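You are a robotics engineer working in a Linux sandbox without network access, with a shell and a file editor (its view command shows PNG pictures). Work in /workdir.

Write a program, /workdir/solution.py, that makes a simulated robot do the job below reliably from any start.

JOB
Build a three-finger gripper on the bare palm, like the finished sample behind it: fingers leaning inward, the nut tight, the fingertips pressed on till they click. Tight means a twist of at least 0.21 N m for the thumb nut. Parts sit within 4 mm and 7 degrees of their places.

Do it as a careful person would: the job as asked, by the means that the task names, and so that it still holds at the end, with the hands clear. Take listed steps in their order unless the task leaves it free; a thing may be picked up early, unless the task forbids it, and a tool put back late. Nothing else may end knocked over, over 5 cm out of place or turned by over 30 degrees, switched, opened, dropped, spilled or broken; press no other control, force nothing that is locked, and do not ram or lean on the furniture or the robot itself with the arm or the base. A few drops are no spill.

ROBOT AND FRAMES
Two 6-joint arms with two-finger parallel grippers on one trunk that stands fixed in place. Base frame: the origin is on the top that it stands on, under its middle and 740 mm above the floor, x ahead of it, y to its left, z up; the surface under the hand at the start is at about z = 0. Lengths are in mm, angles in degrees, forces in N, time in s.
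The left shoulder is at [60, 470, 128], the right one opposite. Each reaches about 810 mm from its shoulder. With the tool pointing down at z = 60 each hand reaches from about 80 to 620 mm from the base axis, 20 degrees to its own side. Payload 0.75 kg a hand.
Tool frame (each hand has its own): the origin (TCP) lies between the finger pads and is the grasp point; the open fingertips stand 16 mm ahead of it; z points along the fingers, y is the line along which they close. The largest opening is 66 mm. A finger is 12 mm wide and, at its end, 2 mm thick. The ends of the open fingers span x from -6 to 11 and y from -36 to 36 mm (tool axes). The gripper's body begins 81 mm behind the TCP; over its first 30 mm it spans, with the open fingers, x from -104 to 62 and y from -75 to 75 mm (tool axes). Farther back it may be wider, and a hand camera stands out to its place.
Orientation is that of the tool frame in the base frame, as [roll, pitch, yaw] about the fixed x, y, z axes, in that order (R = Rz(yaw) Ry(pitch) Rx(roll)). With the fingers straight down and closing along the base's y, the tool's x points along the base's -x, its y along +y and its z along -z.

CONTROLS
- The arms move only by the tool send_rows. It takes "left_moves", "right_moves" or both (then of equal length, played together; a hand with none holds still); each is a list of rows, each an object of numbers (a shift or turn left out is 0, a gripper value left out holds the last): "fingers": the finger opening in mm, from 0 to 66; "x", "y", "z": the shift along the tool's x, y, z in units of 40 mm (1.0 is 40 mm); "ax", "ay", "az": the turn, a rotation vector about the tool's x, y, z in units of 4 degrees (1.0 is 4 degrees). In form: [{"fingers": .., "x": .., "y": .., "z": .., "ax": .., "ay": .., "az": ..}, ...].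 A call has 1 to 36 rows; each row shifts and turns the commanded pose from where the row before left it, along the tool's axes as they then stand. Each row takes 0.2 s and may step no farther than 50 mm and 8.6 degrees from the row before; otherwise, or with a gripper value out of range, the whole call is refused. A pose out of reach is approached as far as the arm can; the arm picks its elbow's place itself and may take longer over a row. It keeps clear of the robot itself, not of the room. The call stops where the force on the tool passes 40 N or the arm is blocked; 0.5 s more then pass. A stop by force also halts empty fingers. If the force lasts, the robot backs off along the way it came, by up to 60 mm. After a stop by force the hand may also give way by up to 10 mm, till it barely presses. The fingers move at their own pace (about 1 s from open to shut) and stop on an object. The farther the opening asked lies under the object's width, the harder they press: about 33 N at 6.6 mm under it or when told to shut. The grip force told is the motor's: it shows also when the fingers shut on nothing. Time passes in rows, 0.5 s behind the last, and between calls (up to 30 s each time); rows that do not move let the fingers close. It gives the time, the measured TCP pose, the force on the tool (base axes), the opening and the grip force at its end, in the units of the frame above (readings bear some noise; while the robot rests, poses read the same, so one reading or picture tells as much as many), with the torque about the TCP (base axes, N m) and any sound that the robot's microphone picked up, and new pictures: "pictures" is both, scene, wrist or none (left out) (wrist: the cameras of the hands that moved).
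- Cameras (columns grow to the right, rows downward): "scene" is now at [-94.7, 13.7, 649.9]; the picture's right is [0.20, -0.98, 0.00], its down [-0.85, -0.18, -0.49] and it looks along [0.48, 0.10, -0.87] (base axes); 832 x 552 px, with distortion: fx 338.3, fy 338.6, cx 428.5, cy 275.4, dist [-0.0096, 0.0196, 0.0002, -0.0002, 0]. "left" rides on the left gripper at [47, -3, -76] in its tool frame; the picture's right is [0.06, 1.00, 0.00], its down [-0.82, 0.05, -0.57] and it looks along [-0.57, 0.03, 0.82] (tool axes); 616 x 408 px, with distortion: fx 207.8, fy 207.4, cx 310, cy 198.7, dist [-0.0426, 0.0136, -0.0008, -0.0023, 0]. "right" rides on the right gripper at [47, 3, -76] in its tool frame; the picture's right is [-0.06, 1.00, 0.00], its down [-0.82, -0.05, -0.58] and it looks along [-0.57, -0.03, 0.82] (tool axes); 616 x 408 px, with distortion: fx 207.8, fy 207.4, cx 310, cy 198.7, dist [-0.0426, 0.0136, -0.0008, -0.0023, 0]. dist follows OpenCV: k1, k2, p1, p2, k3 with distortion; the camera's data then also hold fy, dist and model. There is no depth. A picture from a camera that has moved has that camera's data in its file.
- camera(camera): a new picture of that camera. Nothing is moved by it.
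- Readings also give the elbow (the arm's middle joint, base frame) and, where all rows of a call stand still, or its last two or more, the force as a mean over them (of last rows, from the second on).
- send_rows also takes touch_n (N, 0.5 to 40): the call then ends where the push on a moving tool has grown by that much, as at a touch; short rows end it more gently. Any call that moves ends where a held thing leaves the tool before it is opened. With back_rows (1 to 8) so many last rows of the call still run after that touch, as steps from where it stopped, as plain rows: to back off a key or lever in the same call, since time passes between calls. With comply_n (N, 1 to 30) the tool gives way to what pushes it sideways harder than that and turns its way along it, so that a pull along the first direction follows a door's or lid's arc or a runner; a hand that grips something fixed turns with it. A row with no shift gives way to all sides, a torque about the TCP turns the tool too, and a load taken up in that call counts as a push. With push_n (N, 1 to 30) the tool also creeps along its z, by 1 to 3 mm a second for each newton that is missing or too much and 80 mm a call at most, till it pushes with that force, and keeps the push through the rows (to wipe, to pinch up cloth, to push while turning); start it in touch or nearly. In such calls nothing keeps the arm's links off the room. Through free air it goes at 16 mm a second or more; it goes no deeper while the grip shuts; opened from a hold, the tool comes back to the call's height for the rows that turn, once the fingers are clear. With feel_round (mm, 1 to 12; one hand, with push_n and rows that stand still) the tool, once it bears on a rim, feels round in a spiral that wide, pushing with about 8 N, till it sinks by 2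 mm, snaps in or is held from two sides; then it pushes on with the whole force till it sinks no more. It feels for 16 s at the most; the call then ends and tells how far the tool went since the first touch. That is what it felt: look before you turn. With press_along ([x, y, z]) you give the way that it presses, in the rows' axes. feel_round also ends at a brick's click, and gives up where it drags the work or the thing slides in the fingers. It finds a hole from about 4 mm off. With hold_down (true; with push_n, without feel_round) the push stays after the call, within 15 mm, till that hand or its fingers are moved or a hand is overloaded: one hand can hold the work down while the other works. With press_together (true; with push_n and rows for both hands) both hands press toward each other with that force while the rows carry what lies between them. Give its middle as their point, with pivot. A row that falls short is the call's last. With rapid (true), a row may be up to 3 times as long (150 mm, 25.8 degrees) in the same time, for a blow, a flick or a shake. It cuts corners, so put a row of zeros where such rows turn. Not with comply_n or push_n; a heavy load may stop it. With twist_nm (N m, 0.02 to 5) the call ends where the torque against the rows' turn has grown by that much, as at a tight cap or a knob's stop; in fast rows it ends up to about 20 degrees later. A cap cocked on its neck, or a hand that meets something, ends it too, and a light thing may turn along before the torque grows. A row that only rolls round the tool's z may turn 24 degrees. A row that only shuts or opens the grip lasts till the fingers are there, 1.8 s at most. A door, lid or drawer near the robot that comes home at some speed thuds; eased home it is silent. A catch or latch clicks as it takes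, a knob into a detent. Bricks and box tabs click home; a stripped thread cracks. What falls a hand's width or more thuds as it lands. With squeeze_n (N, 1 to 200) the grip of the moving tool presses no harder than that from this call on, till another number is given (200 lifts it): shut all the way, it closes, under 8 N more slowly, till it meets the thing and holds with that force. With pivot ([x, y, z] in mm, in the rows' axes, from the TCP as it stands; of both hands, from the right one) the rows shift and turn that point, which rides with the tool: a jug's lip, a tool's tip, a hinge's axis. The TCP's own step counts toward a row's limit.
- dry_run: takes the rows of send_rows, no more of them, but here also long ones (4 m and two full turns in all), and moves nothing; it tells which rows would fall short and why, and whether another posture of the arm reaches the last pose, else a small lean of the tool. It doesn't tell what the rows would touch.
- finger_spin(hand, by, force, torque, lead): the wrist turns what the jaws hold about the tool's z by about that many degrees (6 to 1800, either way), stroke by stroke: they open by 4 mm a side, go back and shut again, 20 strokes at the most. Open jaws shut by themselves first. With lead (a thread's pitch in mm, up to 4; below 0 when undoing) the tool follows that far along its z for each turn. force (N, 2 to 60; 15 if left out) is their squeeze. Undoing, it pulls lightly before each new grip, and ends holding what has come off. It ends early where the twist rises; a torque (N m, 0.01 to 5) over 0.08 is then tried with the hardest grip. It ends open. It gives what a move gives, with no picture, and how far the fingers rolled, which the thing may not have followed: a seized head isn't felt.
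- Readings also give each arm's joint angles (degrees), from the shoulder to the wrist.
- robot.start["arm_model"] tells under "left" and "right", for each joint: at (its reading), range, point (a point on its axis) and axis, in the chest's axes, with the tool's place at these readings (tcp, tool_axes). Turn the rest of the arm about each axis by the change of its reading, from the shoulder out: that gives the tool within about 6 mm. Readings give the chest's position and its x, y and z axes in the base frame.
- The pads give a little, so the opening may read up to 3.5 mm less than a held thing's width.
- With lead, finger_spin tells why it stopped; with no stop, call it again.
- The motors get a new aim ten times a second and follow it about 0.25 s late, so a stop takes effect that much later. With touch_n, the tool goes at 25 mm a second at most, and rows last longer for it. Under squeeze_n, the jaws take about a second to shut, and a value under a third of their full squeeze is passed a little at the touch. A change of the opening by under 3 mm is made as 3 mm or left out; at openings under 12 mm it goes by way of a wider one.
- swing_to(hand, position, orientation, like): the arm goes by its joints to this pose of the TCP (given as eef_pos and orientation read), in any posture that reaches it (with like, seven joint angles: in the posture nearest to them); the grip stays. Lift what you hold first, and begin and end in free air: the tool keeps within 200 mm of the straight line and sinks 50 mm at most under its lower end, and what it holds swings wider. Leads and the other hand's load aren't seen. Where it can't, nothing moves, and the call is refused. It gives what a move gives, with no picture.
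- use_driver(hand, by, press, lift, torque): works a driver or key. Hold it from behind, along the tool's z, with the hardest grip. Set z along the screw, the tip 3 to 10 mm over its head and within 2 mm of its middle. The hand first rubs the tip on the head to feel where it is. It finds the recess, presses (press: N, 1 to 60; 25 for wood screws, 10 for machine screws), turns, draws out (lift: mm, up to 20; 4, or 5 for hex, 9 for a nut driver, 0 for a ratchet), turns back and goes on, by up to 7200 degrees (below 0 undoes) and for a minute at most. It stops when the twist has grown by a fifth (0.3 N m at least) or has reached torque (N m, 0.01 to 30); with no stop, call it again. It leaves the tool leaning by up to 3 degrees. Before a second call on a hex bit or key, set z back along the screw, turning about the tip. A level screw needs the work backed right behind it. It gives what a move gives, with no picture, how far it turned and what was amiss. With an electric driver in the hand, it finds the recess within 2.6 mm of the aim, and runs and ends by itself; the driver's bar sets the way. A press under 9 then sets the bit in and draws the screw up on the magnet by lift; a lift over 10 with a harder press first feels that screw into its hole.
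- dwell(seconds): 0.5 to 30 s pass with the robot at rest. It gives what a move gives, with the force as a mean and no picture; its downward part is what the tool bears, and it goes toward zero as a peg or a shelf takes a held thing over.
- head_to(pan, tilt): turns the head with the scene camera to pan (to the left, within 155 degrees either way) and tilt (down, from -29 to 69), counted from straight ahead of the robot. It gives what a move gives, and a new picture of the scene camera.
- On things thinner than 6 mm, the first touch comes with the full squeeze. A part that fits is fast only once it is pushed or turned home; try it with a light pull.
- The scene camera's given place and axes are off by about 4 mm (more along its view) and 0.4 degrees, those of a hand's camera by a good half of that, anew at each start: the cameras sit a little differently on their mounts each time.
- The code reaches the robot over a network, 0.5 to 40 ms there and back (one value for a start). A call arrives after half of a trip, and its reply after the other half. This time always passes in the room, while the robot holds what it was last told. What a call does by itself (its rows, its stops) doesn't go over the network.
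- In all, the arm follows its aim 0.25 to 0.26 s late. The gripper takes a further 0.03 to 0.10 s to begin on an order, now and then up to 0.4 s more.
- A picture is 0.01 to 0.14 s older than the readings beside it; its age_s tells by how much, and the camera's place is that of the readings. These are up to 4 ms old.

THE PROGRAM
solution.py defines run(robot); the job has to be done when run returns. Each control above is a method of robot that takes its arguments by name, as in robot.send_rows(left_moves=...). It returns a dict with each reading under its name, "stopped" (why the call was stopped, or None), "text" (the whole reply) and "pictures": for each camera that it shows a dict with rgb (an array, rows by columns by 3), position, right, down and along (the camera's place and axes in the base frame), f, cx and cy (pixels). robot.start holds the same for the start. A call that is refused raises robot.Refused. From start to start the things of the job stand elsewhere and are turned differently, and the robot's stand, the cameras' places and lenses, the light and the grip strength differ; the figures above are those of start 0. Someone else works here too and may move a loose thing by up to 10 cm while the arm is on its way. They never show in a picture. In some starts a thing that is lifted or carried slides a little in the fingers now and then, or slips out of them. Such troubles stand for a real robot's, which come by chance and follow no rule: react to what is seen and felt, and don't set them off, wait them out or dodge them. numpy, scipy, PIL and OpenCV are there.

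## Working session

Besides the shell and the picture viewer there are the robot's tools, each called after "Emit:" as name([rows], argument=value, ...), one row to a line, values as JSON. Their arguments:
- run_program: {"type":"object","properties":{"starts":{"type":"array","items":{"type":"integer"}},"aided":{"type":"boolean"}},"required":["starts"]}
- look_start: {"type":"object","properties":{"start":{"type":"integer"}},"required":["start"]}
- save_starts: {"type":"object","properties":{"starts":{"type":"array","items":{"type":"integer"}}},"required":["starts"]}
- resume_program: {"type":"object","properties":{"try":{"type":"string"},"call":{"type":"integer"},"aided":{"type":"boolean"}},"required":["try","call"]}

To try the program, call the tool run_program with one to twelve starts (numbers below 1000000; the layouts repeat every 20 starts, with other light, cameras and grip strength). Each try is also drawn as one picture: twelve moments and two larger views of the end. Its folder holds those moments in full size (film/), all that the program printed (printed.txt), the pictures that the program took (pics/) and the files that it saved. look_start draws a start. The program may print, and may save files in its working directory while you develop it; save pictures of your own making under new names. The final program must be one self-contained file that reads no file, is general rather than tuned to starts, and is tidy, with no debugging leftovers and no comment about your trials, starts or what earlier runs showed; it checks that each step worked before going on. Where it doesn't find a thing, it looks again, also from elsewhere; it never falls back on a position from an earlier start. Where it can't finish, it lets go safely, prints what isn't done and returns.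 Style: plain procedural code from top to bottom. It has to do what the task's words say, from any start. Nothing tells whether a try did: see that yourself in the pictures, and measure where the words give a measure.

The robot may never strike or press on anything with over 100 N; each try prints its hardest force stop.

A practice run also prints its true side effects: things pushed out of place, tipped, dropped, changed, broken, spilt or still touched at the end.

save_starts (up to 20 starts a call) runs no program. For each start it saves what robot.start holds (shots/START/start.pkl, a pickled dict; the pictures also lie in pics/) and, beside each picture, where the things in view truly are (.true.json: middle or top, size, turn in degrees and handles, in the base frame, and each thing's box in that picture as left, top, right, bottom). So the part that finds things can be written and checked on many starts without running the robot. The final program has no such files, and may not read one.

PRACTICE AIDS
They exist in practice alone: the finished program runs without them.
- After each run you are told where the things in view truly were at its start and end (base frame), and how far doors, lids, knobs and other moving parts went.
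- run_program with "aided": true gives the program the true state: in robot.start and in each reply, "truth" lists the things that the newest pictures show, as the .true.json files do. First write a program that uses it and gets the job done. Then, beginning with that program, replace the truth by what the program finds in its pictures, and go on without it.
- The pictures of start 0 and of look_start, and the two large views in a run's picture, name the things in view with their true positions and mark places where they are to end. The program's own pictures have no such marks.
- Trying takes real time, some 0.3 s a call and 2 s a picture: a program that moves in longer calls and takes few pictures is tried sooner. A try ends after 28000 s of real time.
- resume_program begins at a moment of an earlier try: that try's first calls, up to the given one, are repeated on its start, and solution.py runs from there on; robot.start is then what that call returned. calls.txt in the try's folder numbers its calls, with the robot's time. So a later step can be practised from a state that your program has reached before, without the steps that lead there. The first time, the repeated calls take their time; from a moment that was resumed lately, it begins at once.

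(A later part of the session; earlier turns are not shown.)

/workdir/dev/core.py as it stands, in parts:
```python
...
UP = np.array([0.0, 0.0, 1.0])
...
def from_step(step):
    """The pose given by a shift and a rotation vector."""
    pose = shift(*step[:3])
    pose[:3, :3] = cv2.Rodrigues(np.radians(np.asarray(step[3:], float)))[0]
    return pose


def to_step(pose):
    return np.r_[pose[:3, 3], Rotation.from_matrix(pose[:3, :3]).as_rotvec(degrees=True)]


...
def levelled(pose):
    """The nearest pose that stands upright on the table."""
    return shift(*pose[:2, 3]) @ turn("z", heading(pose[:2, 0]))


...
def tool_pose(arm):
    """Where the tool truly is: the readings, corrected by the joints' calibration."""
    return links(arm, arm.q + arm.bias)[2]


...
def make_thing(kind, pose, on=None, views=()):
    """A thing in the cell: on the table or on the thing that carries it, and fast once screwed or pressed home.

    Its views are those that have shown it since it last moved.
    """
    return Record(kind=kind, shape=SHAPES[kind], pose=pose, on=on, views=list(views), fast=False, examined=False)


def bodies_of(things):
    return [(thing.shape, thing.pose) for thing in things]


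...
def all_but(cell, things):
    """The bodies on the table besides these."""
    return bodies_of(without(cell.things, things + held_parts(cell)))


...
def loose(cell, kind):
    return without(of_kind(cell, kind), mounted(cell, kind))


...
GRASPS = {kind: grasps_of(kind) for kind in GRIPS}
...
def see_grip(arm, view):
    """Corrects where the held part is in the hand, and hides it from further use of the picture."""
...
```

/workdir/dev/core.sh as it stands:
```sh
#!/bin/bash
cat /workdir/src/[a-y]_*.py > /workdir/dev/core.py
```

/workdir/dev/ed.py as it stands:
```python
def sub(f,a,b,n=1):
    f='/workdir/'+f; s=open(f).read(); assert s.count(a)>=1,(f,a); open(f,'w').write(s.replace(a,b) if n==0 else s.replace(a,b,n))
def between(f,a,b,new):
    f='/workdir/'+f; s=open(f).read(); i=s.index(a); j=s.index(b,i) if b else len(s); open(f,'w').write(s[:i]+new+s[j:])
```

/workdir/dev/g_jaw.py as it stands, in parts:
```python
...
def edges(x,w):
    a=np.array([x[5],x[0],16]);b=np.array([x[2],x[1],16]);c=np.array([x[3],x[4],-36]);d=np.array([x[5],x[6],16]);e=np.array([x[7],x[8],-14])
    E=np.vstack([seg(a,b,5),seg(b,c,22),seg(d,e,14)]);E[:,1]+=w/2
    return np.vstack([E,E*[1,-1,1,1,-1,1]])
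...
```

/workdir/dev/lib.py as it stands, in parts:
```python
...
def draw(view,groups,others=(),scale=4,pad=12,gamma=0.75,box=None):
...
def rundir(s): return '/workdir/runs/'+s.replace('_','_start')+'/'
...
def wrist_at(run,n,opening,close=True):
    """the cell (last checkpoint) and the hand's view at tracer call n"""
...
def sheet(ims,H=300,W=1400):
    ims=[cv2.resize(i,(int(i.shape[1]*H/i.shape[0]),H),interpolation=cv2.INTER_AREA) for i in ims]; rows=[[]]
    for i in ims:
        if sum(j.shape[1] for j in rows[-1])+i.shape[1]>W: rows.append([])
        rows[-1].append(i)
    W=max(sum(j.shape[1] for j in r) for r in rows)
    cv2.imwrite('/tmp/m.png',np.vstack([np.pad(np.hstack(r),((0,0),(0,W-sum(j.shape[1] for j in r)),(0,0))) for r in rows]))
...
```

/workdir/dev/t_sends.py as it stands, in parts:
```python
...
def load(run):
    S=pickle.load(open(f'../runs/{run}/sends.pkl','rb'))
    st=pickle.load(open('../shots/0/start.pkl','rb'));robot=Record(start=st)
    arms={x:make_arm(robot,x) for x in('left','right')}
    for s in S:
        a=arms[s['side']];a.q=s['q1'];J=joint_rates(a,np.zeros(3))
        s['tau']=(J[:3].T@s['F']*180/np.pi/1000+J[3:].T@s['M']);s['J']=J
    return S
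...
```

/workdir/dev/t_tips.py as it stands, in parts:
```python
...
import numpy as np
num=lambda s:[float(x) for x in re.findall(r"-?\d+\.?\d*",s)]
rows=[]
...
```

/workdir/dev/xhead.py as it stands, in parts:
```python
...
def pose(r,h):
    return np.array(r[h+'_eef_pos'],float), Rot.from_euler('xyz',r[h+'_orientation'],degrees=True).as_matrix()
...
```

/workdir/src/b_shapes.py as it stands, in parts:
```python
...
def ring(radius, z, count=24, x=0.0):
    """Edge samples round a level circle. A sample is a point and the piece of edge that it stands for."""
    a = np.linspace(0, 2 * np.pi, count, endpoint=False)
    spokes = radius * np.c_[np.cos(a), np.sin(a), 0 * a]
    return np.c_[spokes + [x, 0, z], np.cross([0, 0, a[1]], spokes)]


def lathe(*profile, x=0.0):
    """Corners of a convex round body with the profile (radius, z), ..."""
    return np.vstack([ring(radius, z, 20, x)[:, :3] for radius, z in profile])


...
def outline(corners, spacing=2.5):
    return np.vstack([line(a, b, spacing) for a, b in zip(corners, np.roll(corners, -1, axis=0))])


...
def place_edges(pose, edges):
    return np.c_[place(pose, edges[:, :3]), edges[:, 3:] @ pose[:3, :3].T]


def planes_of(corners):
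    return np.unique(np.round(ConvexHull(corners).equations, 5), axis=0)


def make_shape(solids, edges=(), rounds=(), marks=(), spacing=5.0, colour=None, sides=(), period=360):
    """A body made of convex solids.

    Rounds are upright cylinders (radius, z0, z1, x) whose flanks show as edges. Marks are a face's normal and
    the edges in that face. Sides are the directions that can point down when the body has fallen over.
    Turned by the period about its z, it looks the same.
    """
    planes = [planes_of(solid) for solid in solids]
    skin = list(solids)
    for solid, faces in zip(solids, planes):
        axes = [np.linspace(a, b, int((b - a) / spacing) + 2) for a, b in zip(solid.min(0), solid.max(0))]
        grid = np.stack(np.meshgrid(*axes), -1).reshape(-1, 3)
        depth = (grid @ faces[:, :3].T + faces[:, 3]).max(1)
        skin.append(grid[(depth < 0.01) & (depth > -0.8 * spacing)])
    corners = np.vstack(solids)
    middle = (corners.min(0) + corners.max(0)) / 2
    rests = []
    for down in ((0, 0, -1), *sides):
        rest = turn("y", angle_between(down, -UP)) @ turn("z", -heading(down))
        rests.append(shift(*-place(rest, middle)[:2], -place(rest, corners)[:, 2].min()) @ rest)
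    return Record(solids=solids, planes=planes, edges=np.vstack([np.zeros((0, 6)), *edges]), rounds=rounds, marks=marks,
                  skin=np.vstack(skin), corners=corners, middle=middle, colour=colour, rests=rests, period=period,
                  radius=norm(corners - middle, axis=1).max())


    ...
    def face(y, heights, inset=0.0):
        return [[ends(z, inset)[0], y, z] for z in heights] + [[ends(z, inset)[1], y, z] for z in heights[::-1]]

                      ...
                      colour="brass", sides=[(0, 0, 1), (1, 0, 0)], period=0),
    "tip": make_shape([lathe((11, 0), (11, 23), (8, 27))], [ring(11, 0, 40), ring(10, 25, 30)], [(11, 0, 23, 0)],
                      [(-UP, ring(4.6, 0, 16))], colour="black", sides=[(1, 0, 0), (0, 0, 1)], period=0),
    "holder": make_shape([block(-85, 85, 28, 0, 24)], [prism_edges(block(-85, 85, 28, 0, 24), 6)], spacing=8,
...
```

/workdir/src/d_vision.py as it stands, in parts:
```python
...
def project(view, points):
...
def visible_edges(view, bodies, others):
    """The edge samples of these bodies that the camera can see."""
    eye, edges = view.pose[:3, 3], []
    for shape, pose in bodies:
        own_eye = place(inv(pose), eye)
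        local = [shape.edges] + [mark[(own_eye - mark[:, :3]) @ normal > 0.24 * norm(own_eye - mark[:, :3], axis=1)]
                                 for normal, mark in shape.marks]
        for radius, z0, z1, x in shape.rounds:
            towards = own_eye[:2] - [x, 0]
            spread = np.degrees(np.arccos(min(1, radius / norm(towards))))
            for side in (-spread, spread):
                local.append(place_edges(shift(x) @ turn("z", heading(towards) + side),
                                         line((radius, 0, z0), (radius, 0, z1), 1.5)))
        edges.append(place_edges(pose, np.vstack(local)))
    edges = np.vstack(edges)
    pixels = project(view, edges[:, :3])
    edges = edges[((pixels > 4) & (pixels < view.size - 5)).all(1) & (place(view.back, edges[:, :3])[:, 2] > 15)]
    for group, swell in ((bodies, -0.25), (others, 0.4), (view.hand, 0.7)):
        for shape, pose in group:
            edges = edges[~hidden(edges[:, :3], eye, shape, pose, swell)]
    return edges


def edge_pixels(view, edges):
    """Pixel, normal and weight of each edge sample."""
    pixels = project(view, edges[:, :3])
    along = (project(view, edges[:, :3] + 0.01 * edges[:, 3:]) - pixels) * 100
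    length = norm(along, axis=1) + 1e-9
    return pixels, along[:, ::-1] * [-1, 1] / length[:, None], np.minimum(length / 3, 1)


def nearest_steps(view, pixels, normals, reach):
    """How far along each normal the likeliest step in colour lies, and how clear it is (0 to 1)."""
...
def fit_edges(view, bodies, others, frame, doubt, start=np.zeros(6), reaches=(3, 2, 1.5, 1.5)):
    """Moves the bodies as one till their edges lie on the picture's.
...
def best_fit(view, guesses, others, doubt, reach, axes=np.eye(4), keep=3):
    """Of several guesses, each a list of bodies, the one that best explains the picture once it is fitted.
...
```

```bash
cd /workdir && cat dev/lib.py | head -70; python3 - <<'E'
import cv2,numpy as np
def crop(f,x0,y0,x1,y1,g=0.45):
    im=cv2.imread(f)[y0:y1,x0:x1]; s=480/max(x1-x0,y1-y0)
    return cv2.resize((255*(im/255.)**g).astype(np.uint8),(480,480),interpolation=cv2.INTER_CUBIC)
a=crop('/workdir/runs/025_start178/pics/617_right.png',400,50,520,170)
b=crop('/workdir/runs/025_start179/pics/985_left.png',140,60,280,200)
c=crop('/workdir/runs/025_start178/pics/607_right.png',270,150,350,230)
cv2.imwrite('/tmp/m.png',np.hstack([a,b,c]))
E
```

```text
import json,glob,pickle,sys,time
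from core import *
import mont
np.set_printoptions(suppress=True,precision=2,linewidth=200)
def picture(f):
    c=json.load(open(f[:-4]+'.json')); c['rgb']=cv2.imread(f)[...,::-1].copy(); return c
def view_of(f,hand=()):
    c=picture(f); return make_view(c,camera_pose(c),hand)
KIND={'gripper palm':'palm','clamp plate':'plate','knuckle':'knuckle','gripper finger':'finger','thumb nut':'nut','rubber fingertip':'tip','finger holder':'holder'}
def true_pose(t):
    k=KIND[t['name']];P=shift(*t['centre'])@turn('z',t['yaw'])
    m={'palm':(0,0,48),'plate':(0,0,11),'knuckle':(-8,0,19),'finger':(-3.5,0,49),'nut':(0,0,7.5),'tip':(0,0,13.5),'holder':(0,0,12)}[k]
    P=P@shift(*-np.array(m,float))
    if k=='palm':P=P@turn('z',90)
    return k,P
def draw(view,groups,others=(),scale=4,pad=12,gamma=0.75,box=None):
    U=[project(view,visible_edges(view,b,others)[:,:3]) for b in groups]
    A=np.vstack(U+[project(view,place(b[0][1],b[0][0].corners)) for b in groups])
    x0,y0=np.clip(A.min(0)-pad,0,view.size-20).astype(int);x1,y1=np.clip(A.max(0)+pad,20,view.size).astype(int)
    if box is not None:x0,y0,x1,y1=box
    if scale>50: scale=scale/max(x1-x0,y1-y0)
    im=(255*(view.rgb[y0:y1,x0:x1,::-1]/255.)**gamma).astype(np.uint8)
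    im=cv2.resize(im,None,fx=scale,fy=scale,interpolation=cv2.INTER_CUBIC)
    for u,col in zip(U,itertools.cycle([(0,0,255),(0,255,255),(255,0,255),(255,255,0)])):
        for p in u: cv2.circle(im,tuple(np.round(((p-[x0,y0]+0.5)*scale-0.5)*8).astype(int)),6 if scale<2.5 else 8,col,-1,cv2.LINE_AA,3)
    return im
def load_state(f):
    st=pickle.load(open(f,'rb'))
    cell = Record(robot=None, scene_error=st["scene_error"], **st["extra"])
    cell.things = [make_thing(k, p) for k, p, _ in st["things"]]
    for t, (_, _, on) in zip(cell.things, st["things"]): t.on = None if on is None else cell.things[on]
    cell.arms = {s: Record(robot=None, **a) for s, a in st["arms"].items()}
    for a in cell.arms.values(): a.held = None if a.held is None else cell.things[a.held]
    cell.palm = of_kind(cell, "palm")[0]
    return cell
def rundir(s): return '/workdir/runs/'+s.replace('_','_start')+'/'
def state_at(run,n):
    fs=[f for f in sorted(glob.glob(rundir(run)+'state*.pkl')) if int(f[-7:-4])<=n]
    st=pickle.load(open(fs[-1],'rb')); cell=load_state(fs[-1])
    for t,f in zip(cell.things,st['fast']): t.fast=f
    for a in cell.arms.values(): a.failed=getattr(a,"failed",[])
    cell.refuted={k:[x for x in v if np.ndim(x)==1] for k,v in cell.refuted.items()}
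    for k,v in {}.items():
        if not hasattr(cell,k): setattr(cell,k,v)
    return cell
def wrist_at(run,n,opening,close=True):
    """the cell (last checkpoint) and the hand's view at tracer call n"""
    cell=state_at(run,n); s=[s for s in pickle.load(open(rundir(run)+'sends.pkl','rb')) if s['n']<=n][-1]
    arm=cell.arms[s['side']]; eye=(links(arm,s['q1'])[2]@arm.nominal_mount)[:3,3]
    fs=[f for f in glob.glob(rundir(run)+'pics/*_%s.json'%arm.side) if n<=int(f.split('/')[-1][:3])<n*1.25+20]
    f=min(fs,key=lambda f:norm(json.load(open(f))['position']-eye)); c=picture(f[:-5]+'.png')
    arm.read=camera_pose(c)@inv(arm.nominal_mount); arm.q=joints(arm,arm.read); arm.opening=opening
    v=make_view(c,tool_pose(arm)@arm.mount,jaws_at(tool_pose(arm),opening))
    if close: v.colours['white']=v.colours['grey']
    return cell,arm,v
def sheet(ims,H=300,W=1400):
    ims=[cv2.resize(i,(int(i.shape[1]*H/i.shape[0]),H),interpolation=cv2.INTER_AREA) for i in ims]; rows=[[]]
    for i in ims:
        if sum(j.shape[1] for j in rows[-1])+i.shape[1]>W: rows.append([])
        rows[-1].append(i)
    W=max(sum(j.shape[1] for j in r) for r in rows)
    cv2.imwrite('/tmp/m.png',np.vstack([np.pad(np.hstack(r),((0,0),(0,W-sum(j.shape[1] for j in r)),(0,0))) for r in rows]))
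def label(im,s): cv2.putText(im,s,(4,16),0,0.5,(255,255,255),1); return im
def scene_at(run,n):
    cell=state_at(run,n); d=rundir(run)
    ns=[int(l.split()[0]) for l in open(d+'out.txt') if ' survey ' in l]
    fs=[f for f in sorted(glob.glob(d+'pics/*_scene.json')) if '000_' not in f and abs(json.load(open(f))['right'][0])<0.05]
    c=picture(fs[max(i for i,m in enumerate(ns) if m<=n)][:-5]+'.png')
    return cell,make_view(c,cell.scene_error@camera_pose(c))
def desc(kind,P): return '%s at %s z-axis %s'%(kind,place(P,SHAPES[kind].middle).round(),P[:3,2].round(2))
```

View /tmp/m.png

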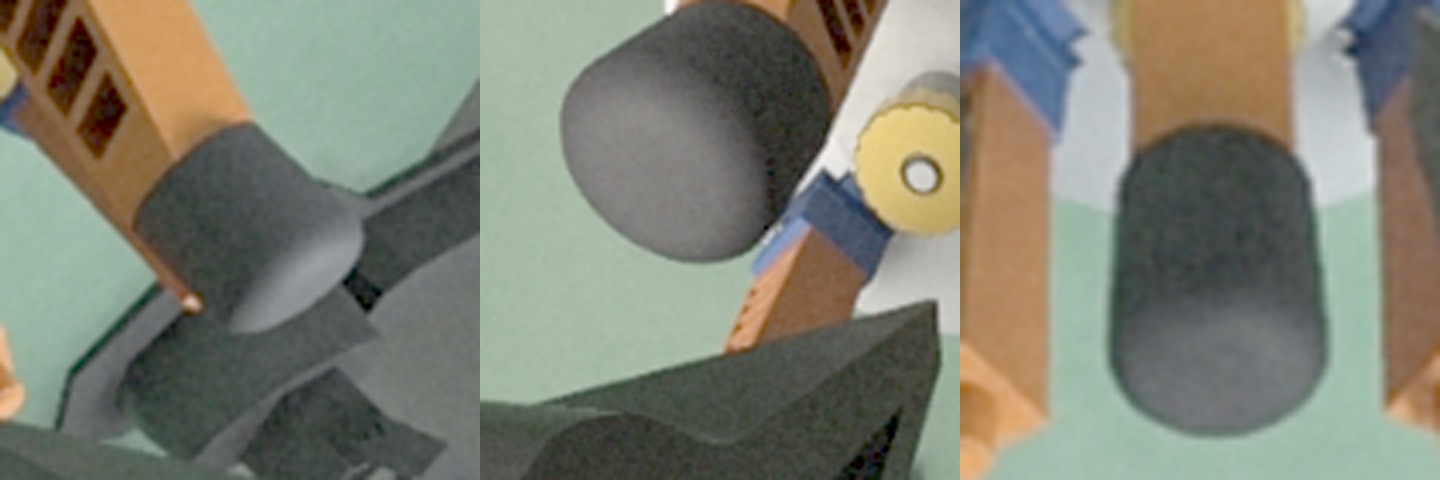

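```bash
cd /workdir && export OMP_NUM_THREADS=1 OPENBLAS_NUM_THREADS=1 && PYTHONPATH=dev python3 - <<'E'
from ed import *
sub('src/b_shapes.py','def make_shape(solids, edges=(), rounds=(), marks=(), spacing=5.0, colour=None, sides=(), period=360):','def make_shape(solids, edges=(), rounds=(), marks=(), domes=(), spacing=5.0, colour=None, sides=(), period=360):')
sub('src/b_shapes.py','''the edges in that face. Sides are the directions that can point down when the body has fallen over.
    Turned by the period about its z, it looks the same.''','''the edges in that face. Domes are rounded upper rims (radius, z, rounding), which show only in outline.
    Sides are the directions that can point down when the body has fallen over. Turned by the period about its z,
    it looks the same.''')
sub('src/b_shapes.py','''rounds=rounds, marks=marks,
                  skin=''','''rounds=rounds, marks=marks,
                  domes=domes, skin=''')
sub('src/d_vision.py','''        edges.append(place_edges(pose, np.vstack(local)))
''','''        for radius, z, rounding in shape.domes:
            rim, spokes = ring(radius, z, 40), ring(1, 0, 40)[:, :3]
            outward, upward = ((own_eye - rim[:, :3]) * spokes).sum(1), own_eye[2] - z
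            slope = np.arctan2(abs(outward), abs(upward))[:, None]
            rim[:, :3] += rounding * (spokes * (np.cos(slope) - 1) + UP * (np.sin(slope) - 1))
            local.append(rim[outward * upward < 0])
        edges.append(place_edges(pose, np.vstack(local)))
''')
E
dev/core.sh; cat > dev/t_tipfit.py <<'E'
from lib import *
import re,core
from scipy.optimize import minimize
def cases():
    out=[]
    for f in sorted(glob.glob('/workdir/runs/02[45]_start*/out.txt')):
        run=f.split('/')[-2].replace('_start','_'); L=[l.split() for l in open(f)]
        for i,t in enumerate(L):
            if t[1:3]==['track','tip'] and float(t[4])>0.5 and (L[i+1][1] in('first','nudge')):
                try: cell,arm,v=wrist_at(run,int(t[0]),42)
                except Exception as e: continue
                tips=[x for x in loose(cell,'tip') if x.pose[2,2]>0.99]
                if not tips: continue
                tip=min(tips,key=lambda x:norm((x.pose-tool_pose(arm))[:2,3]))
                fit=best_fit(v,[[(tip.shape,levelled(tip.pose))]],all_but(cell,[tip]),(12,12,0.01,0.01,0.01,1),40)
                if fit.share>0.5: 
                    x,y=project(v,fit.pose[None,:3,3])[0].astype(int)
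                    v.colours=v.ways=None; v.rgb=v.rgb.astype(np.uint8)
                    out.append((run,t[0],v,fit.pose))
    return out
import os
if not os.path.exists('/tmp/tipcases.pkl'): pickle.dump(cases(),open('/tmp/tipcases.pkl','wb'))
C=pickle.load(open('/tmp/tipcases.pkl','rb')); print(len(C))
for c in C: c[2].rgb=c[2].rgb.astype(np.float32)
def shape(v):
    R0,R1,b,H,z0=v
    return Record(edges=np.vstack([ring(R0,z0,40)]),marks=[],rounds=[((R0+R1)/2,1,H-b,0)],domes=[(R1,H,b)],planes=[planes_of(lathe((min(R0,R1),z0),(min(R0,R1),H-b),(R1-b,H)))],middle=np.array([0,0,13.5]),radius=18)
def cost(v,show=False):
    s=shape(v); tot=[];sh=[]
    for run,n,view,P in C[::2]:
        f=fit_edges(view,[(s,P)],[],P,(3,3,0.01,0.01,0.01,1),reaches=(2,1.5)); Q=f.change@P
        e=visible_edges(view,[(s,Q)],[]); px,nr,w=edge_pixels(view,e); o,cl=nearest_steps(view,px,nr,2)
        tot.append((w*cl*np.minimum(o**2,0.8)).sum()/(w*cl).sum()); sh.append(f.share)
    if show: print(v,np.mean(tot),np.mean(sh))
    return np.mean(tot)
cost([11,11,3,27,0],1)
r=minimize(cost,[11,11,3,27,0],method='Nelder-Mead',options=dict(maxfev=220,initial_simplex=np.array([11,11,3,27,0])+np.vstack([np.zeros(5),np.diag([-.3,-.3,1,-.5,.4])])))
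cost(r.x,1)
E
cd dev && time python3 t_tipfit.py
```

```text
127
[11, 11, 3, 27, 0] 0.25487251864170857 0.7442298941675345
[10.97 10.97  4.64 26.51  0.54] 0.06106620846227758 0.9764124247061886
real	0m55.716s
user	0m53.836s
sys	0m1.663s
```

```bash
cd /workdir && export OMP_NUM_THREADS=1 OPENBLAS_NUM_THREADS=1 && PYTHONPATH=dev python3 - <<'E'
from ed import *
sub('src/b_shapes.py','''    "tip": make_shape([lathe((11, 0), (11, 23), (8, 27))], [ring(11, 0, 40), ring(10, 25, 30)], [(11, 0, 23, 0)],
                      [(-UP, ring(4.6, 0, 16))], colour="black", sides=[(1, 0, 0), (0, 0, 1)], period=0),''',
'''    "tip": make_shape([lathe((11, 0), (11, 22), (9.6, 25.1), (6, 26.7))], [ring(11, 0.5, 40)], [(11, 0.5, 22, 0)],
                      [(-UP, ring(4.6, 0, 16))], [(11, 26.5, 4.6)], colour="black", sides=[(1, 0, 0), (0, 0, 1)], period=0),''')
E
dev/core.sh; cat > dev/t_tipgrip.py <<'E'
from lib import *
import re,core
num=lambda s:[float(x) for x in re.findall(r"-?\d+\.?\d*",s)]
R=[];ims=[]
for f in sorted(glob.glob('/workdir/runs/02[45]_start*/out.txt')):
    run=f.split('/')[-2].replace('_start','_'); L=list(open(f)); cur=None
    for l in L:
        t=l.split()
        if t[1]=='plan': cur=dict(g=[],pitch=int(t[5]),h=[],snap=None) if t[2]=='tip' and ' seat ' in l and 'tilt 0>' in l else None
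        if cur is None: continue
        if t[1]=='grip': cur['g'].append((int(t[0]),num(l.split('vs plan')[1])))
        if 'heard: snap' in l and '>>' in l: cur['snap']=1
        if t[1]=='lower':
            v=num(l.split('lower')[1]); cur['h'].append((v[3],v[9]))
        if t[1]=='let_go':
            if cur['snap'] and len(cur['g'])==3:
                grasp=[g for g in GRASPS['tip'] if g.pitch==cur['pitch']]
                grip=None; txt=''
                for n,old in cur['g']:
                    cell,arm,v=wrist_at(run,n,old[6])
                    if grip is None:
                        best=None
                        for g in grasp:
                            if g.cost>0: continue
                            s=(tool_pose(arm)@inv(g.pose))[2,2]
                            if best is None or s>best[0]: best=(s,g)
                        g=best[1]; grip=inv(g.pose)
                    arm.held=make_thing('tip',None); arm.grip=grip
                    try: see_grip(arm,v)
                    except Trouble: txt+=' LOST'; continue
                    grip=arm.grip; v.hand=v.hand[:2]
                    fe=fit_edges(v,bodies_of([arm.held]),[],arm.held.pose,[1e-3]*6,reaches=(1.5,))
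                    txt+=' %.2f %s'%(fe.share,to_step(grip@g.pose)[[0,2,4]].round(1))
                oldgrip=from_step(np.array(old[:6]))@inv(g.pose); T=tool_pose(arm)
                d=(T@grip-T@oldgrip)[:3,3]
                touch=next((h for h,F in cur['h'] if F>5.5),np.nan)
                R.append((cur['h'][-1][0],cur['h'][-1][0]+d[2],touch,touch+d[2],cur['h'][-2][0],cur['h'][-2][0]+d[2]))
                print(run,n,'p',cur['pitch'],txt,'old',np.array(old)[[0,2,4]].round(1),'d',d.round(1),'snap %.1f->%.1f touch %.1f->%.1f'%R[-1][:4])
            cur=None
R=np.array(R); print(np.nanmedian(R,0),np.nanpercentile(R,84,axis=0)-np.nanpercentile(R,16,axis=0))
E
cd dev && time python3 t_tipgrip.py | cut -c1-190
```

```text
024_160 430 p 0  0.94 [-0.4 -0.6  1.3] 0.90 [-0.4 -0.3  1. ] 1.00 [-0.4 -0.6  1.7] old [-3.5  3.3  7.7] d [-0.6 -1.   3.2] snap -2.8->0.3 touch 2.6->5.8
024_160 460 p 0  0.90 [-0.4 -0.5  1.1] 0.90 [-0.5 -0.4  0.8] 0.95 [-0.4 -0.6  1.7] old [-2.   1.4  4.3] d [-0.2 -0.7  1.8] snap -2.3->-0.5 touch 4.8->6.6
024_160 487 p 0  0.87 [-1.1 -0.7  0.5] 0.87 [-1.2 -0.7  0.5] 0.94 [-1.2 -0.7  0.9] old [-3.2  1.9  4.4] d [-0.9 -0.3  2.3] snap -3.3->-1.1 touch 6.1->8.3
024_161 454 p 0  1.00 [-1.3 -1.2  1.5] 0.97 [-1.4 -1.2  1.9] 1.00 [-1.4 -1.4  2.7] old [-0.6 -2.1  0.4] d [-0.1 -0.1 -0.5] snap 1.3->0.7 touch 4.9->4.4
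024_161 479 p 0  1.00 [-0.2 -0.1  0.7] 0.97 [-0.2 -0.   0.7] 1.00 [-0.2 -0.2  1.5] old [-0.  -0.3  0.3] d [-0.  -0.2 -0. ] snap 0.5->0.4 touch 5.1->5.1
024_162 465 p 0  0.97 [-0.5 -0.7  1.5] 0.94 [-0.5 -0.6  1.6] 0.97 [-0.6 -0.7  2.3] old [-0.7 -0.4  1.8] d [-0.2 -0.3  0.4] snap -1.2->-0.8 touch 3.7->4.1
024_162 490 p 0  0.97 [-1.8 -1.4  0.8] 0.94 [-1.9 -1.3  0.8] 0.93 [-1.9 -1.4  1.5] old [-1.  -2.2 -1.1] d [-0.1 -0.1 -0.7] snap -0.2->-0.9 touch 5.3->4.6
024_162 516 p 0  0.94 [-0.7 -0.5  0.5] 0.97 [-0.8 -0.6  1. ] 1.00 [-0.9 -0.7  1.5] old [-0.6 -0.8  0.2] d [-0.2 -0.1 -0.1] snap -0.5->-0.5 touch 4.1->4.1
024_163 399 p 0  0.82 [-2.3 -1.2 -1.5] 0.97 [-2.7 -2.2  0.6] 1.00 [-2.6 -2.5  1.7] old [-1.6 -3.4 -1.2] d [-0.  -0.1 -0.7] snap 0.9->0.2 touch 7.6->6.9
024_163 423 p 0  1.00 [-6.3  1.4 11.4] 1.00 [-6.2  1.1 11.3] 1.00 [-6.1  0.8 11.5] old [-1.8 -3.3  0.1] d [ 0.1 -0.  -3. ] snap -1.7->-4.8 touch 5.3->2.3
024_163 456 p 0  0.90 [-1.5 -1.9  2.2] 0.97 [-1.5 -2.1  2.9] 1.00 [-1.5 -2.3  3.5] old [-0.1 -3.6 -0.3] d [ 0.  -0.1 -1. ] snap -0.3->-1.4 touch 6.5->5.5
024_164 409 p 0  0.97 [-1.3 -1.1  1. ] 0.93 [-1.4 -1.   1.2] 1.00 [-1.4 -1.2  1.9] old [-0.5 -2.1 -0.7] d [-0.  -0.1 -0.7] snap 0.4->-0.3 touch 5.6->4.9
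024_164 438 p 0  0.97 [-0.8 -0.5  0.6] 0.97 [-0.8 -0.5  0.8] 1.00 [-0.9 -0.6  1.6] old [-0.3 -1.1 -0.2] d [ 0.  -0.2 -0.3] snap 1.3->1.0 touch 6.0->5.7
024_164 465 p 0  0.87 [-0.6 -1.6  3.4] 0.97 [-0.6 -1.8  4.1] 0.98 [-0.5 -2.1  4.8] old [-0.3 -2.2  3.4] d [-0.3 -0.1  0.1] snap -2.0->-2.0 touch 3.5->3.5
024_165 436 p 0  0.97 [-1.1 -0.4 -0. ] 0.97 [-1.2 -0.2 -0.1] 0.92 [-1.2 -0.2  0.5] old [-0.9 -0.5 -0.7] d [-0.  -0.1 -0.2] snap 0.2->-0.0 touch 7.7->7.4
024_165 463 p 0  0.97 [-0.8 -0.5  0.7] 0.90 [-0.9 -0.4  1. ] 1.00 [-1.  -0.5  1.6] old [-0.4 -1.1 -0.1] d [-0.  -0.1 -0.5] snap -0.3->-0.7 touch 6.3->5.8
024_165 493 p 15  0.92 [-0.2 -0.1  0.5] 0.87 [ 0.3 -1.   0.2] 0.92 [ 0.7 -1.6 -0.5] old [ 1.5 -3.3 -1.4] d [ 0.1  0.  -1.7] snap 1.5->-0.3 touch 6.8->5.1
024_166 621 p 0  0.97 [-2.2 -1.8  0.9] 0.88 [-2.3 -1.8  1.2] 0.98 [-2.3 -2.   1.9] old [-3.7 -0.2  4. ] d [-0.2 -0.7  1.6] snap -1.1->0.5 touch 4.1->5.6
024_166 648 p 0  0.88 [ 0.6  0.9 -0.9] 0.84 [ 0.5  0.9 -0.7] 1.00 [0.5 0.8 0. ] old [ 1.1  0.2 -1.8] d [-0.  -0.1 -0.5] snap -0.4->-0.8 touch 6.5->6.0
024_166 679 p 0  0.82 [-0.8 -0.5  0.1] 0.84 [-0.9 -0.4  0.2] 0.97 [-0.9 -0.5  0.9] old [-0.4 -0.9 -0.9] d [ 0.1 -0.2 -0.3] snap -0.1->-0.4 touch 5.3->5.0
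024_167 460 p 15  0.74 [-0.7 -1.6  0.5] 0.97 [-0.3 -2.2  1. ] 1.00 [-0.1 -2.4  0.7] old [-0.5 -1.6  0.5] d [-0.2 -0.7  0.6] snap -0.6->0.0 touch 6.8->7.4
024_167 491 p 15  0.91 [-0.4 -5.  -1.7] 0.91 [-0.1 -5.2 -1.8] 0.93 [ 0.  -5.4 -1.7] old [ 1.  -6.  -5.5] d [-0.3 -0.3 -0.3] snap 1.4->1.1 touch 7.6->7.3
024_167 515 p 30  0.84 [-0.3 -0.8  0.4] 0.89 [-0.6 -0.5  0.5] 0.83 [-0.3 -1.1  0.6] old [ 1.6 -4.7  1.9] d [-0.1 -0.5 -4.2] snap 3.7->-0.5 touch 8.9->4.7
024_168 473 p 15  0.87 [ 0.1 -1.2  1.3] 0.78 [ 0.9 -0.9  1.2] 0.95 [ 1.1 -1.4  1.7] old [ 1.2 -1.1  0.3] d [ 0.1 -0.5  0.3] snap -1.1->-0.8 touch 6.0->6.3
024_168 504 p 15  0.76 [-0.8 -1.4  0.7] 0.94 [-0.7 -1.5  0.2] 1.00 [-0.5 -1.9  0.5] old [-0.7 -1.3 -0.3] d [-0.2 -0.6  0.5] snap 1.7->2.2 touch 7.0->7.5
024_168 536 p 30  0.96 [ 2.3 -6.3 -5.1] 0.91 [ 2.4 -6.4 -5.6] 1.00 [ 2.6 -6.7 -5. ] old [ 0.3 -4.2  1.5] d [-0.4  0.6  1.2] snap 0.2->1.4 touch 6.1->7.3
024_169 420 p 0  0.88 [-1.2 -1.2  1.4] 0.94 [-1.3 -1.   1.4] 1.00 [-1.3 -1.2  2.1] old [-3.8  1.9  6.4] d [-0.7 -1.   2.6] snap -3.2->-0.6 touch 2.1->4.6
024_169 450 p 0  0.97 [0.  0.2 0. ] 0.94 [-0.1  0.5 -0.4] 1.00 [-0.1  0.3  0.4] old [ 0.5 -0.2 -1.4] d [-0.  -0.1 -0.4] snap -0.9->-1.3 touch 5.6->5.1
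024_169 477 p 0  0.94 [-0.9 -0.7  0.8] 0.97 [-1.1 -0.7  1. ] 1.00 [-1.1 -0.9  1.8] old [-1.  -0.7  0.8] d [-0.3 -0.1  0.2] snap -12.2->-11.9 touch 8.3->8.5
025_170 392 p 0  0.77 [-2.6  2.2  4.6] 0.97 [-2.6  2.3  4.6] 0.97 [-2.5  2.2  5.2] old [-6.6  7.6 14.6] d [-1.5 -0.8  3.9] snap -5.7->-1.7 touch -0.9->3.0
025_170 427 p 0  0.93 [-1.5 -1.8  2.6] 0.93 [-1.5 -1.8  2.9] 0.93 [-1.5 -1.9  3.4] old [-3.3  0.4  6.5] d [-0.4 -0.7  2. ] snap -3.3->-1.3 touch 3.6->5.6
025_170 457 p 15  0.81 [-0.5 -0.6 -0. ] 0.78 [-0.3 -0.6 -0.1] 0.87 [-0.1 -0.9  0.3] old [-0.5 -0.1  0.1] d [-0.5 -0.4  0.6] snap -1.5->-0.9 touch 5.0->5.7
025_171 439 p 0  1.00 [-1.  -0.6  0.3] 0.93 [-1.1 -0.5  0.4] 0.97 [-1.2 -0.6  1.2] old [-6.1  5.4 11.8] d [-1.6 -1.   4.7] snap -3.1->1.7 touch 3.7->8.4
025_171 474 p 0  0.97 [-0.9 -0.6  0.5] 0.99 [-0.9 -0.7  1.4] 1.00 [-0.9 -0.6  1.5] old [-0.3 -1.3 -0.5] d [-0.1 -0.1 -0.5] snap -0.7->-1.3 touch 6.6->6.0
025_171 504 p 15  0.91 [-0.2  0.3  0.4] 0.85 [0.  0.8 0.4] 0.83 [0.1 0.6 1. ] old [ 0.6 -0.5  0.4] d [ 0.   0.  -1.1] snap 0.5->-0.6 touch 7.0->5.9
025_172 394 p 0  1.00 [-1.3 -1.2  1.3] 1.00 [-1.3 -1.1  1.3] 1.00 [-1.3 -1.2  1.9] old [-1.  -1.4  0.5] d [-0.1 -0.2 -0.1] snap -0.7->-0.8 touch 5.5->5.4
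025_172 422 p 0  0.97 [-1.6 -1.4  1.3] 0.97 [-1.7 -1.4  1.6] 1.00 [-1.7 -1.5  2.3] old [-1.1 -2.   0.3] d [-0.  -0.2 -0.4] snap -0.3->-0.7 touch 5.2->4.9
025_172 452 p 0  0.97 [-1.  -1.1  1.8] 1.00 [-1.1 -1.1  2.3] 1.00 [-1.1 -1.3  2.8] old [ 2.5 -5.3 -4.9] d [ 0.3  0.1 -3.7] snap 3.5->-0.2 touch 9.1->5.4
025_173 397 p 0  0.97 [-0.9 -0.7  0.9] 0.94 [-1.  -0.6  1.2] 0.89 [-0.9 -0.9  1.6] old [-6.6  6.4 14.9] d [-0.5 -0.6  5.9] snap -5.2->0.6 touch -0.5->5.4
025_173 435 p 0  1.00 [-0.4 -0.4  1.5] 0.88 [-0.3 -0.9  2.3] 0.91 [ 0.2 -0.4  1.7] old [-4.8  6.1 12.8] d [-1.4 -1.4  5.1] snap -7.0->-1.9 touch 0.2->5.2
025_173 474 p 0  1.00 [-1.1 -1.3  2.4] 0.96 [-1.1 -1.7  3.3] 0.98 [-1.  -1.7  3.3] old [-5.9  4.5 14.5] d [-0.5 -1.9  4.6] snap -7.2->-2.7 touch -0.6->4.0
025_174 408 p 15  0.74 [-0.3 -1.9  1.7] 0.71 [-0.3 -3.4  2.9] 0.97 [ 0.2 -4.4  3.5] old [ 0.7 -4.5  0.8] d [-0.4  0.5  0.1] snap -0.2->-0.0 touch 3.6->3.8
025_174 435 p 15  0.86 [-0.4 -1.4  1. ] 0.89 [-0.1 -1.6  1. ] 0.97 [ 0.1 -2.1  1.5] old [ 0.4 -2.1 -0.5] d [-0.2 -0.5  0.2] snap 1.0->1.2 touch 10.1->10.2
025_174 465 p 15  0.91 [-0.7 -1.3  0.7] 0.83 [-0.5 -1.6  0.6] 1.00 [-0.3 -2.   1. ] old [-0.1 -2.  -1. ] d [-0.1 -0.6  0.2] snap 1.3->1.5 touch 5.1->5.3
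025_175 476 p 0  1.00 [0.1 0.  0.6] 0.91 [0.1 0.1 0.8] 0.96 [ 0.  -0.1  1.5] old [-0.   0.2  0.8] d [-0.1 -0.3  0.3] snap -1.0->-0.7 touch 6.9->7.2
025_175 506 p 15  0.85 [-1.5 -2.1  0.6] 0.80 [-1.3 -2.4  0.6] 0.97 [-1.1 -2.8  1.1] old [-1.3 -2.3 -0. ] d [-0.5  0.6  0.5] snap -0.7->-0.2 touch 4.7->5.2
025_175 537 p 15  0.79 [ 0.7 -3.2 -1.6] 0.79 [ 0.9 -3.2 -2. ] 1.00 [ 1.1 -3.6 -1.5] old [ 0.4 -2.6 -1.2] d [-0.2 -0.7  0.8] snap -1.4->-0.5 touch 5.4->6.3
025_176 419 p 15  0.82 [-1.8 -2.4  0.7] 0.85 [-1.6 -2.6  0.5] 1.00 [-1.3 -3.1  0.7] old [-1.5 -2.5 -0.1] d [-0.4 -0.6  0.6] snap -0.4->0.1 touch 5.4->6.0
025_176 446 p 15  0.73 [-0.9 -2.2  1.4] 0.84 [-0.7 -2.6  1.2] 1.00 [-0.5 -3.1  1.6] old [-0.5 -2.7  0.2] d [-0.5 -0.5  0.5] snap -0.6->-0.1 touch 4.8->5.3
025_176 474 p 15  0.82 [-1.  -1.1 -0. ] 0.85 [-0.9 -1.2 -0.4] 0.99 [-0.7 -1.7  0.1] old [-0.9 -1.1 -0.7] d [-0.3 -0.6  0.6] snap 0.5->1.1 touch 6.5->7.1
025_177 386 p 0  1.00 [-0.9 -1.1  1.7] 1.00 [-0.9 -1.   1.8] 1.00 [-0.9 -1.2  2.5] old [-0.8 -1.2  1.4] d [-0.1 -0.2  0.1] snap -1.6->-1.5 touch 3.3->3.4
025_177 413 p 0  0.75 [-0.8 -0.8  1.1] 0.90 [-0.4 -0.1  0.4] 1.00 [-0.4 -0.2  1.1] old [-5.6  6.2 12.2] d [-0.2 -2.1  5. ] snap -4.8->0.2 touch 0.0->5.0
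025_177 444 p 0  0.97 [-0.8 -0.5  0.5] 0.97 [-0.9 -0.8  1.5] 1.00 [-0.9 -0.7  1.7] old [-0.6 -1.   0.2] d [-0.2 -0.1 -0.2] snap -1.2->-1.3 touch 4.2->4.0
025_179 832 p 0  1.00 [-0.2 -0.7  2.3] 1.00 [-0.3 -0.7  2.7] 0.97 [-0.3 -1.   3.4] old [-4.4  4.4 12.3] d [-1.   1.2  4.3] snap -12.9->-8.6 touch 1.8->6.1
025_179 866 p 15  0.78 [ 0.4 -3.5  3.8] 0.76 [ 0.5 -3.5  3.1] 0.97 [ 0.8 -4.   3.2] old [ 1.6 -4.5 -0.7] d [-0.4  0.4 -0.2] snap -0.3->-0.5 touch 4.3->4.2
025_186 440 p 0  0.97 [-1.  -1.3  2.4] 0.91 [-1.1 -1.3  2.9] 1.00 [-1.1 -1.6  3.7] old [-0.3 -2.4  1.1] d [-0.1 -0.1 -0.6] snap -0.1->-0.7 touch 4.3->3.7
025_186 468 p 0  1.00 [-1.6 -1.5  1.7] 1.00 [-1.7 -1.6  2. ] 1.00 [-1.7 -1.8  2.8] old [-0.6 -2.8 -0.2] d [ 0.  -0.1 -0.8] snap 0.4->-0.4 touch 4.8->4.0
025_186 499 p 0  1.00 [-0.2 -0.8  2.1] 0.94 [-0.3 -0.8  2.5] 0.97 [-0.3 -1.   3.2] old [ 0.9 -2.2  0.1] d [ 0.  -0.1 -1. ] snap -0.1->-1.1 touch 5.3->4.3
[-0.52 -0.52  5.28  5.37  3.33  3.23] [4.01 1.92 3.44 3.12 4.74 2.69]
real	0m11.892s
user	0m11.173s
sys	0m0.628s
```

```bash
cd /workdir/dev && export OMP_NUM_THREADS=1 OPENBLAS_NUM_THREADS=1 && python3 - <<'E'
from lib import *
for run,a,b in (('025_179',936,953),('025_179',916,927),('025_178',522,538)):
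    print(run)
    for s in pickle.load(open(rundir(run)+'sends.pkl','rb')):
        if a<=s['n']<=b: print(s['n'],'q',s['q1'].round(1),'lag',(s['aims'][-1]-s['q1']).round(1),'F',s['F'])
cell,arm,v=wrist_at('025_178',520,20.5)
g=[g for g in GRASPS['tip'] if g.pitch==15 and g.cost==0]; g=max(g,key=lambda g:(tool_pose(arm)@inv(g.pose))[2,2])
grip=inv(g.pose); ims=[]
for n in (513,515,520,538,540):
    cell,arm,v=wrist_at('025_178',n,20); arm.held=make_thing('tip',None); arm.grip=grip; see_grip(arm,v); grip=arm.grip; v.hand=v.hand[:2]
    print(n,to_step(grip@g.pose).round(1), grip[:3,3].round(1), fit_edges(v,bodies_of([arm.held]),[],arm.held.pose,[1e-3]*6,reaches=(1.5,)).share)
    ims.append(draw(v,[bodies_of([arm.held])],scale=300,gamma=0.5))
sheet(ims)
E
```

```text
025_179
936 q [-47.9  38.1  44.4   1.1  97.   21.9] lag [ 0.4  4.9 -5.9  0.3  5.5  0.8] F [ 0.8 -1.1  1.4]
937 q [-47.7  38.2  46.    0.9  95.5  22.5] lag [ 0.3  4.8 -5.8  0.5  5.5  0.5] F [ 1.6 -1.   1.9]
938 q [-47.7  38.2  46.3   0.9  94.9  22.5] lag [ 0.3  4.7 -4.5  0.4  4.8  0.1] F [ 0.2 -1.6 10.5]
939 q [-47.7  37.7  47.2   0.6  94.   22.3] lag [ 0.3  5.2 -4.6  0.6  5.3 -0. ] F [ 1.6 -3.2 18.4]
940 q [-47.7  37.   48.3   0.8  93.3  22.2] lag [ 0.2  3.7 -4.9  0.6  5.1  0. ] F [ 4.  -4.1 10.2]
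941 q [-47.6  36.5  49.1   0.7  92.4  22.2] lag [ 0.2  4.2 -4.5  0.5  5.   0.3] F [ 4.3 -4.9 13.4]
942 q [-47.7  36.2  49.6   0.8  91.8  22.1] lag [-0.   4.5 -4.3  0.8  4.9  0.3] F [ 3.1 -2.8 15.4]
943 q [-47.8  36.2  49.7   1.   91.8  22.1] lag [-0.   5.8 -4.4  0.8  5.3  0.3] F [-1.7  1.4 15.5]
944 q [-47.9  35.9  50.1   1.2  91.6  22.1] lag [ 0.1  3.8 -4.8  0.6  4.9  0.3] F [ 3.  -4.  10.9]
945 q [-47.9  37.   48.4   1.2  93.1  22. ] lag [ 0.   6.3 -5.1  0.7  5.4  0. ] F [-4.5  3.3 14.6]
946 q [-47.9  36.8  48.6   1.3  92.9  22.2] lag [ 0.1  3.7 -4.8  0.6  5.   0.3] F [ 2.5 -3.5  9.8]
947 q [-47.9  36.1  49.8   1.3  91.9  21.9] lag [ 0.1  4.4 -4.8  0.6  5.2  0.1] F [ 4.  -4.2 12. ]
948 q [-47.9  36.9  48.5   1.3  93.   22.1] lag [ 0.1  6.2 -5.3  0.6  5.4  0.3] F [-4.4  4.  14. ]
949 q [-47.9  36.6  48.9   1.2  92.7  21.8] lag [ 0.1  3.9 -4.9  0.6  5.2  0.1] F [ 3.3 -3.7 11.2]
950 q [-47.9  36.3  49.5   1.3  91.8  22. ] lag [ 0.1  4.2 -4.4  0.6  4.9  0.4] F [ 3.4 -4.2 14.3]
951 q [-47.9  35.8  50.3   1.3  90.9  22.1] lag [ 0.1  4.7 -4.4  0.7  5.2  0.3] F [ 2.3 -2.5 15.9]
952 q [-47.9  35.6  50.6   1.2  90.5  22.1] lag [ 0.1  4.9 -3.9  0.7  4.6 -0. ] F [ 0.3  0.  15.8]
953 q [-47.8  39.5  40.6   1.  101.4  22.2] lag [ 0.2  5.6 -8.3  0.6  6.5  0.3] F [-4.3  5.5 -3.5]
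025_179
916 q [-45.   27.7  66.6  -5.8  73.7  26.2] lag [ 0.1  3.8 -4.4  1.   4.8 -0.7] F [-2.6  2.   1.1]
917 q [-45.   26.4  69.1  -5.8  70.6  26.4] lag [ 0.2  2.1 -3.1  1.1  4.2 -0.5] F [ 2.5 -3.1  6.1]
918 q [-45.   25.8  70.   -5.8  69.5  26.4] lag [ 0.2  2.4 -3.   1.2  4.3 -0.9] F [ 3.1 -3.7  8.5]
919 q [-44.9  25.2  71.2  -5.8  68.3  26.5] lag [ 0.2  3.1 -3.4  1.3  4.9 -1. ] F [ 2.9 -2.7  9.8]
920 q [-44.9  25.8  70.3  -5.5  69.3  25.9] lag [ 0.2  4.5 -3.8  1.1  5.1 -0.5] F [-3.5  3.4  9.3]
921 q [-44.9  25.9  70.3  -5.7  69.3  26.2] lag [ 0.2  4.9 -3.8  1.1  5.2 -0.4] F [-4.1  3.2 12.6]
922 q [-44.9  26.   70.1  -5.7  69.4  26.3] lag [ 0.2  5.2 -3.6  1.2  5.2 -0.3] F [-3.8  3.3 14.5]
923 q [-44.9  26.3  69.6  -5.8  69.9  26.4] lag [ 0.2  5.1 -3.1  1.4  4.8 -0.4] F [-4.   3.3 15. ]
924 q [-44.9  26.3  69.8  -5.7  69.4  26.3] lag [ 0.2  4.6 -2.5  1.4  4.8 -0.3] F [ 0.9 -1.4 20.8]
925 q [-44.9  26.   70.2  -5.7  69.   26.3] lag [ 0.2  4.9 -2.3  1.4  5.1 -0.3] F [ 0.8 -2.7 23.6]
926 q [-44.9  26.1  70.5  -5.7  69.   26.6] lag [ 0.2  5.3 -2.3  1.5  5.2 -0.5] F [ 0.2 -0.5 18.4]
025_178
522 q [66.  42.3 44.2 -2.  80.8 -7.1] lag [-0.  -1.7  0.8  0.2 -0.5  0.3] F [3.  6.8 1.8]
523 q [66.  41.6 45.5 -2.  79.8 -6.7] lag [ 0.  -1.   0.3  0.1 -0.2  0.2] F [2.  6.7 3.3]
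524 q [66.1 41.1 46.4 -2.1 78.7 -7. ] lag [ 0.  -0.5  0.8  0.1 -0.3  0.1] F [1.4 6.  6.8]
525 q [66.1 41.  46.6 -2.2 78.3 -6.9] lag [0.  0.7 0.5 0.2 0.3 0.4] F [ 2.8  5.6 11.5]
526 q [66.2 41.1 46.5 -2.3 78.6 -6.6] lag [-0.1  1.1  0.7  0.3  0.2  0.2] F [ 0.6  0.1 12.8]
527 q [66.2 41.1 46.6 -2.4 78.6 -6.5] lag [-0.1  1.6  0.6  0.2  0.4 -0.2] F [ 0.8  2.4 12.4]
528 q [66.2 41.1 46.6 -2.4 78.7 -6.8] lag [-0.1  2.   0.6  0.2  0.4 -0. ] F [ 0.5  1.7 13.3]
529 q [66.2 41.1 46.5 -2.6 78.6 -6.5] lag [-0.1  2.5  0.6  0.3  0.4  0.1] F [ 0.  -0.2 15.3]
530 q [66.3 41.1 46.6 -2.6 78.5 -6.6] lag [-0.1  2.9  0.6  0.5  0.6 -0.2] F [ 0.  -0.8 15.6]
531 q [66.2 41.3 46.2 -1.9 79.  -6.8] lag [-0.3  3.1  1.   0.3  0.2 -0.3] F [-0.8 -0.8 17.8]
532 q [66.  41.9 46.4 -1.9 79.  -7. ] lag [-0.3  3.   0.8  0.1  0.6 -0.1] F [ 0.2  0.5 16.7]
533 q [66.  42.1 46.3 -2.  79.  -6.8] lag [-0.3  3.3  1.2  0.1  0.1  0. ] F [ 1.   2.9 20.3]
534 q [66.  42.1 46.4 -1.9 78.7 -6.9] lag [-0.3  3.5  1.5  0.1 -0.  -0.4] F [-0.5 -0.1 20.4]
535 q [66.  42.1 46.7 -1.9 78.  -7.1] lag [-0.3  3.7  1.6  0.1  0.4 -0.2] F [ 0.2  2.  25.6]
536 q [66.  42.  47.1 -1.9 77.9 -6.9] lag [-0.2  4.   1.6 -0.   0.7  0.1] F [ 1.7  4.8 28.9]
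537 q [66.  42.1 47.  -1.9 78.4 -7. ] lag [-0.2  4.1  1.9  0.   0.3 -0.2] F [ 1.   4.5 27.5]
513 [ 1.4 -0.1 -4.8 -0.1 -0.5  0. ] [ 8.1 -0.  16.8] 0.8177429972314514
515 [ 1.5 -0.1 -4.8 -0.2 -1.   0. ] [ 8.  -0.  16.8] 0.790661086522037
520 [ 1.7 -0.1 -5.3 -0.2 -0.5  0.1] [ 8.4 -0.  16.3] 1.0
538 [-5.3 -0.5 -1.1 -0.3 -2.3  0.1] [ 0.8 -0.4 20.7] 0.9491580854845375
540 [-5.2 -0.5 -3.4 -0.4 -0.3  0.1] [ 1.6 -0.4 18.1] 0.9062667839736371
```

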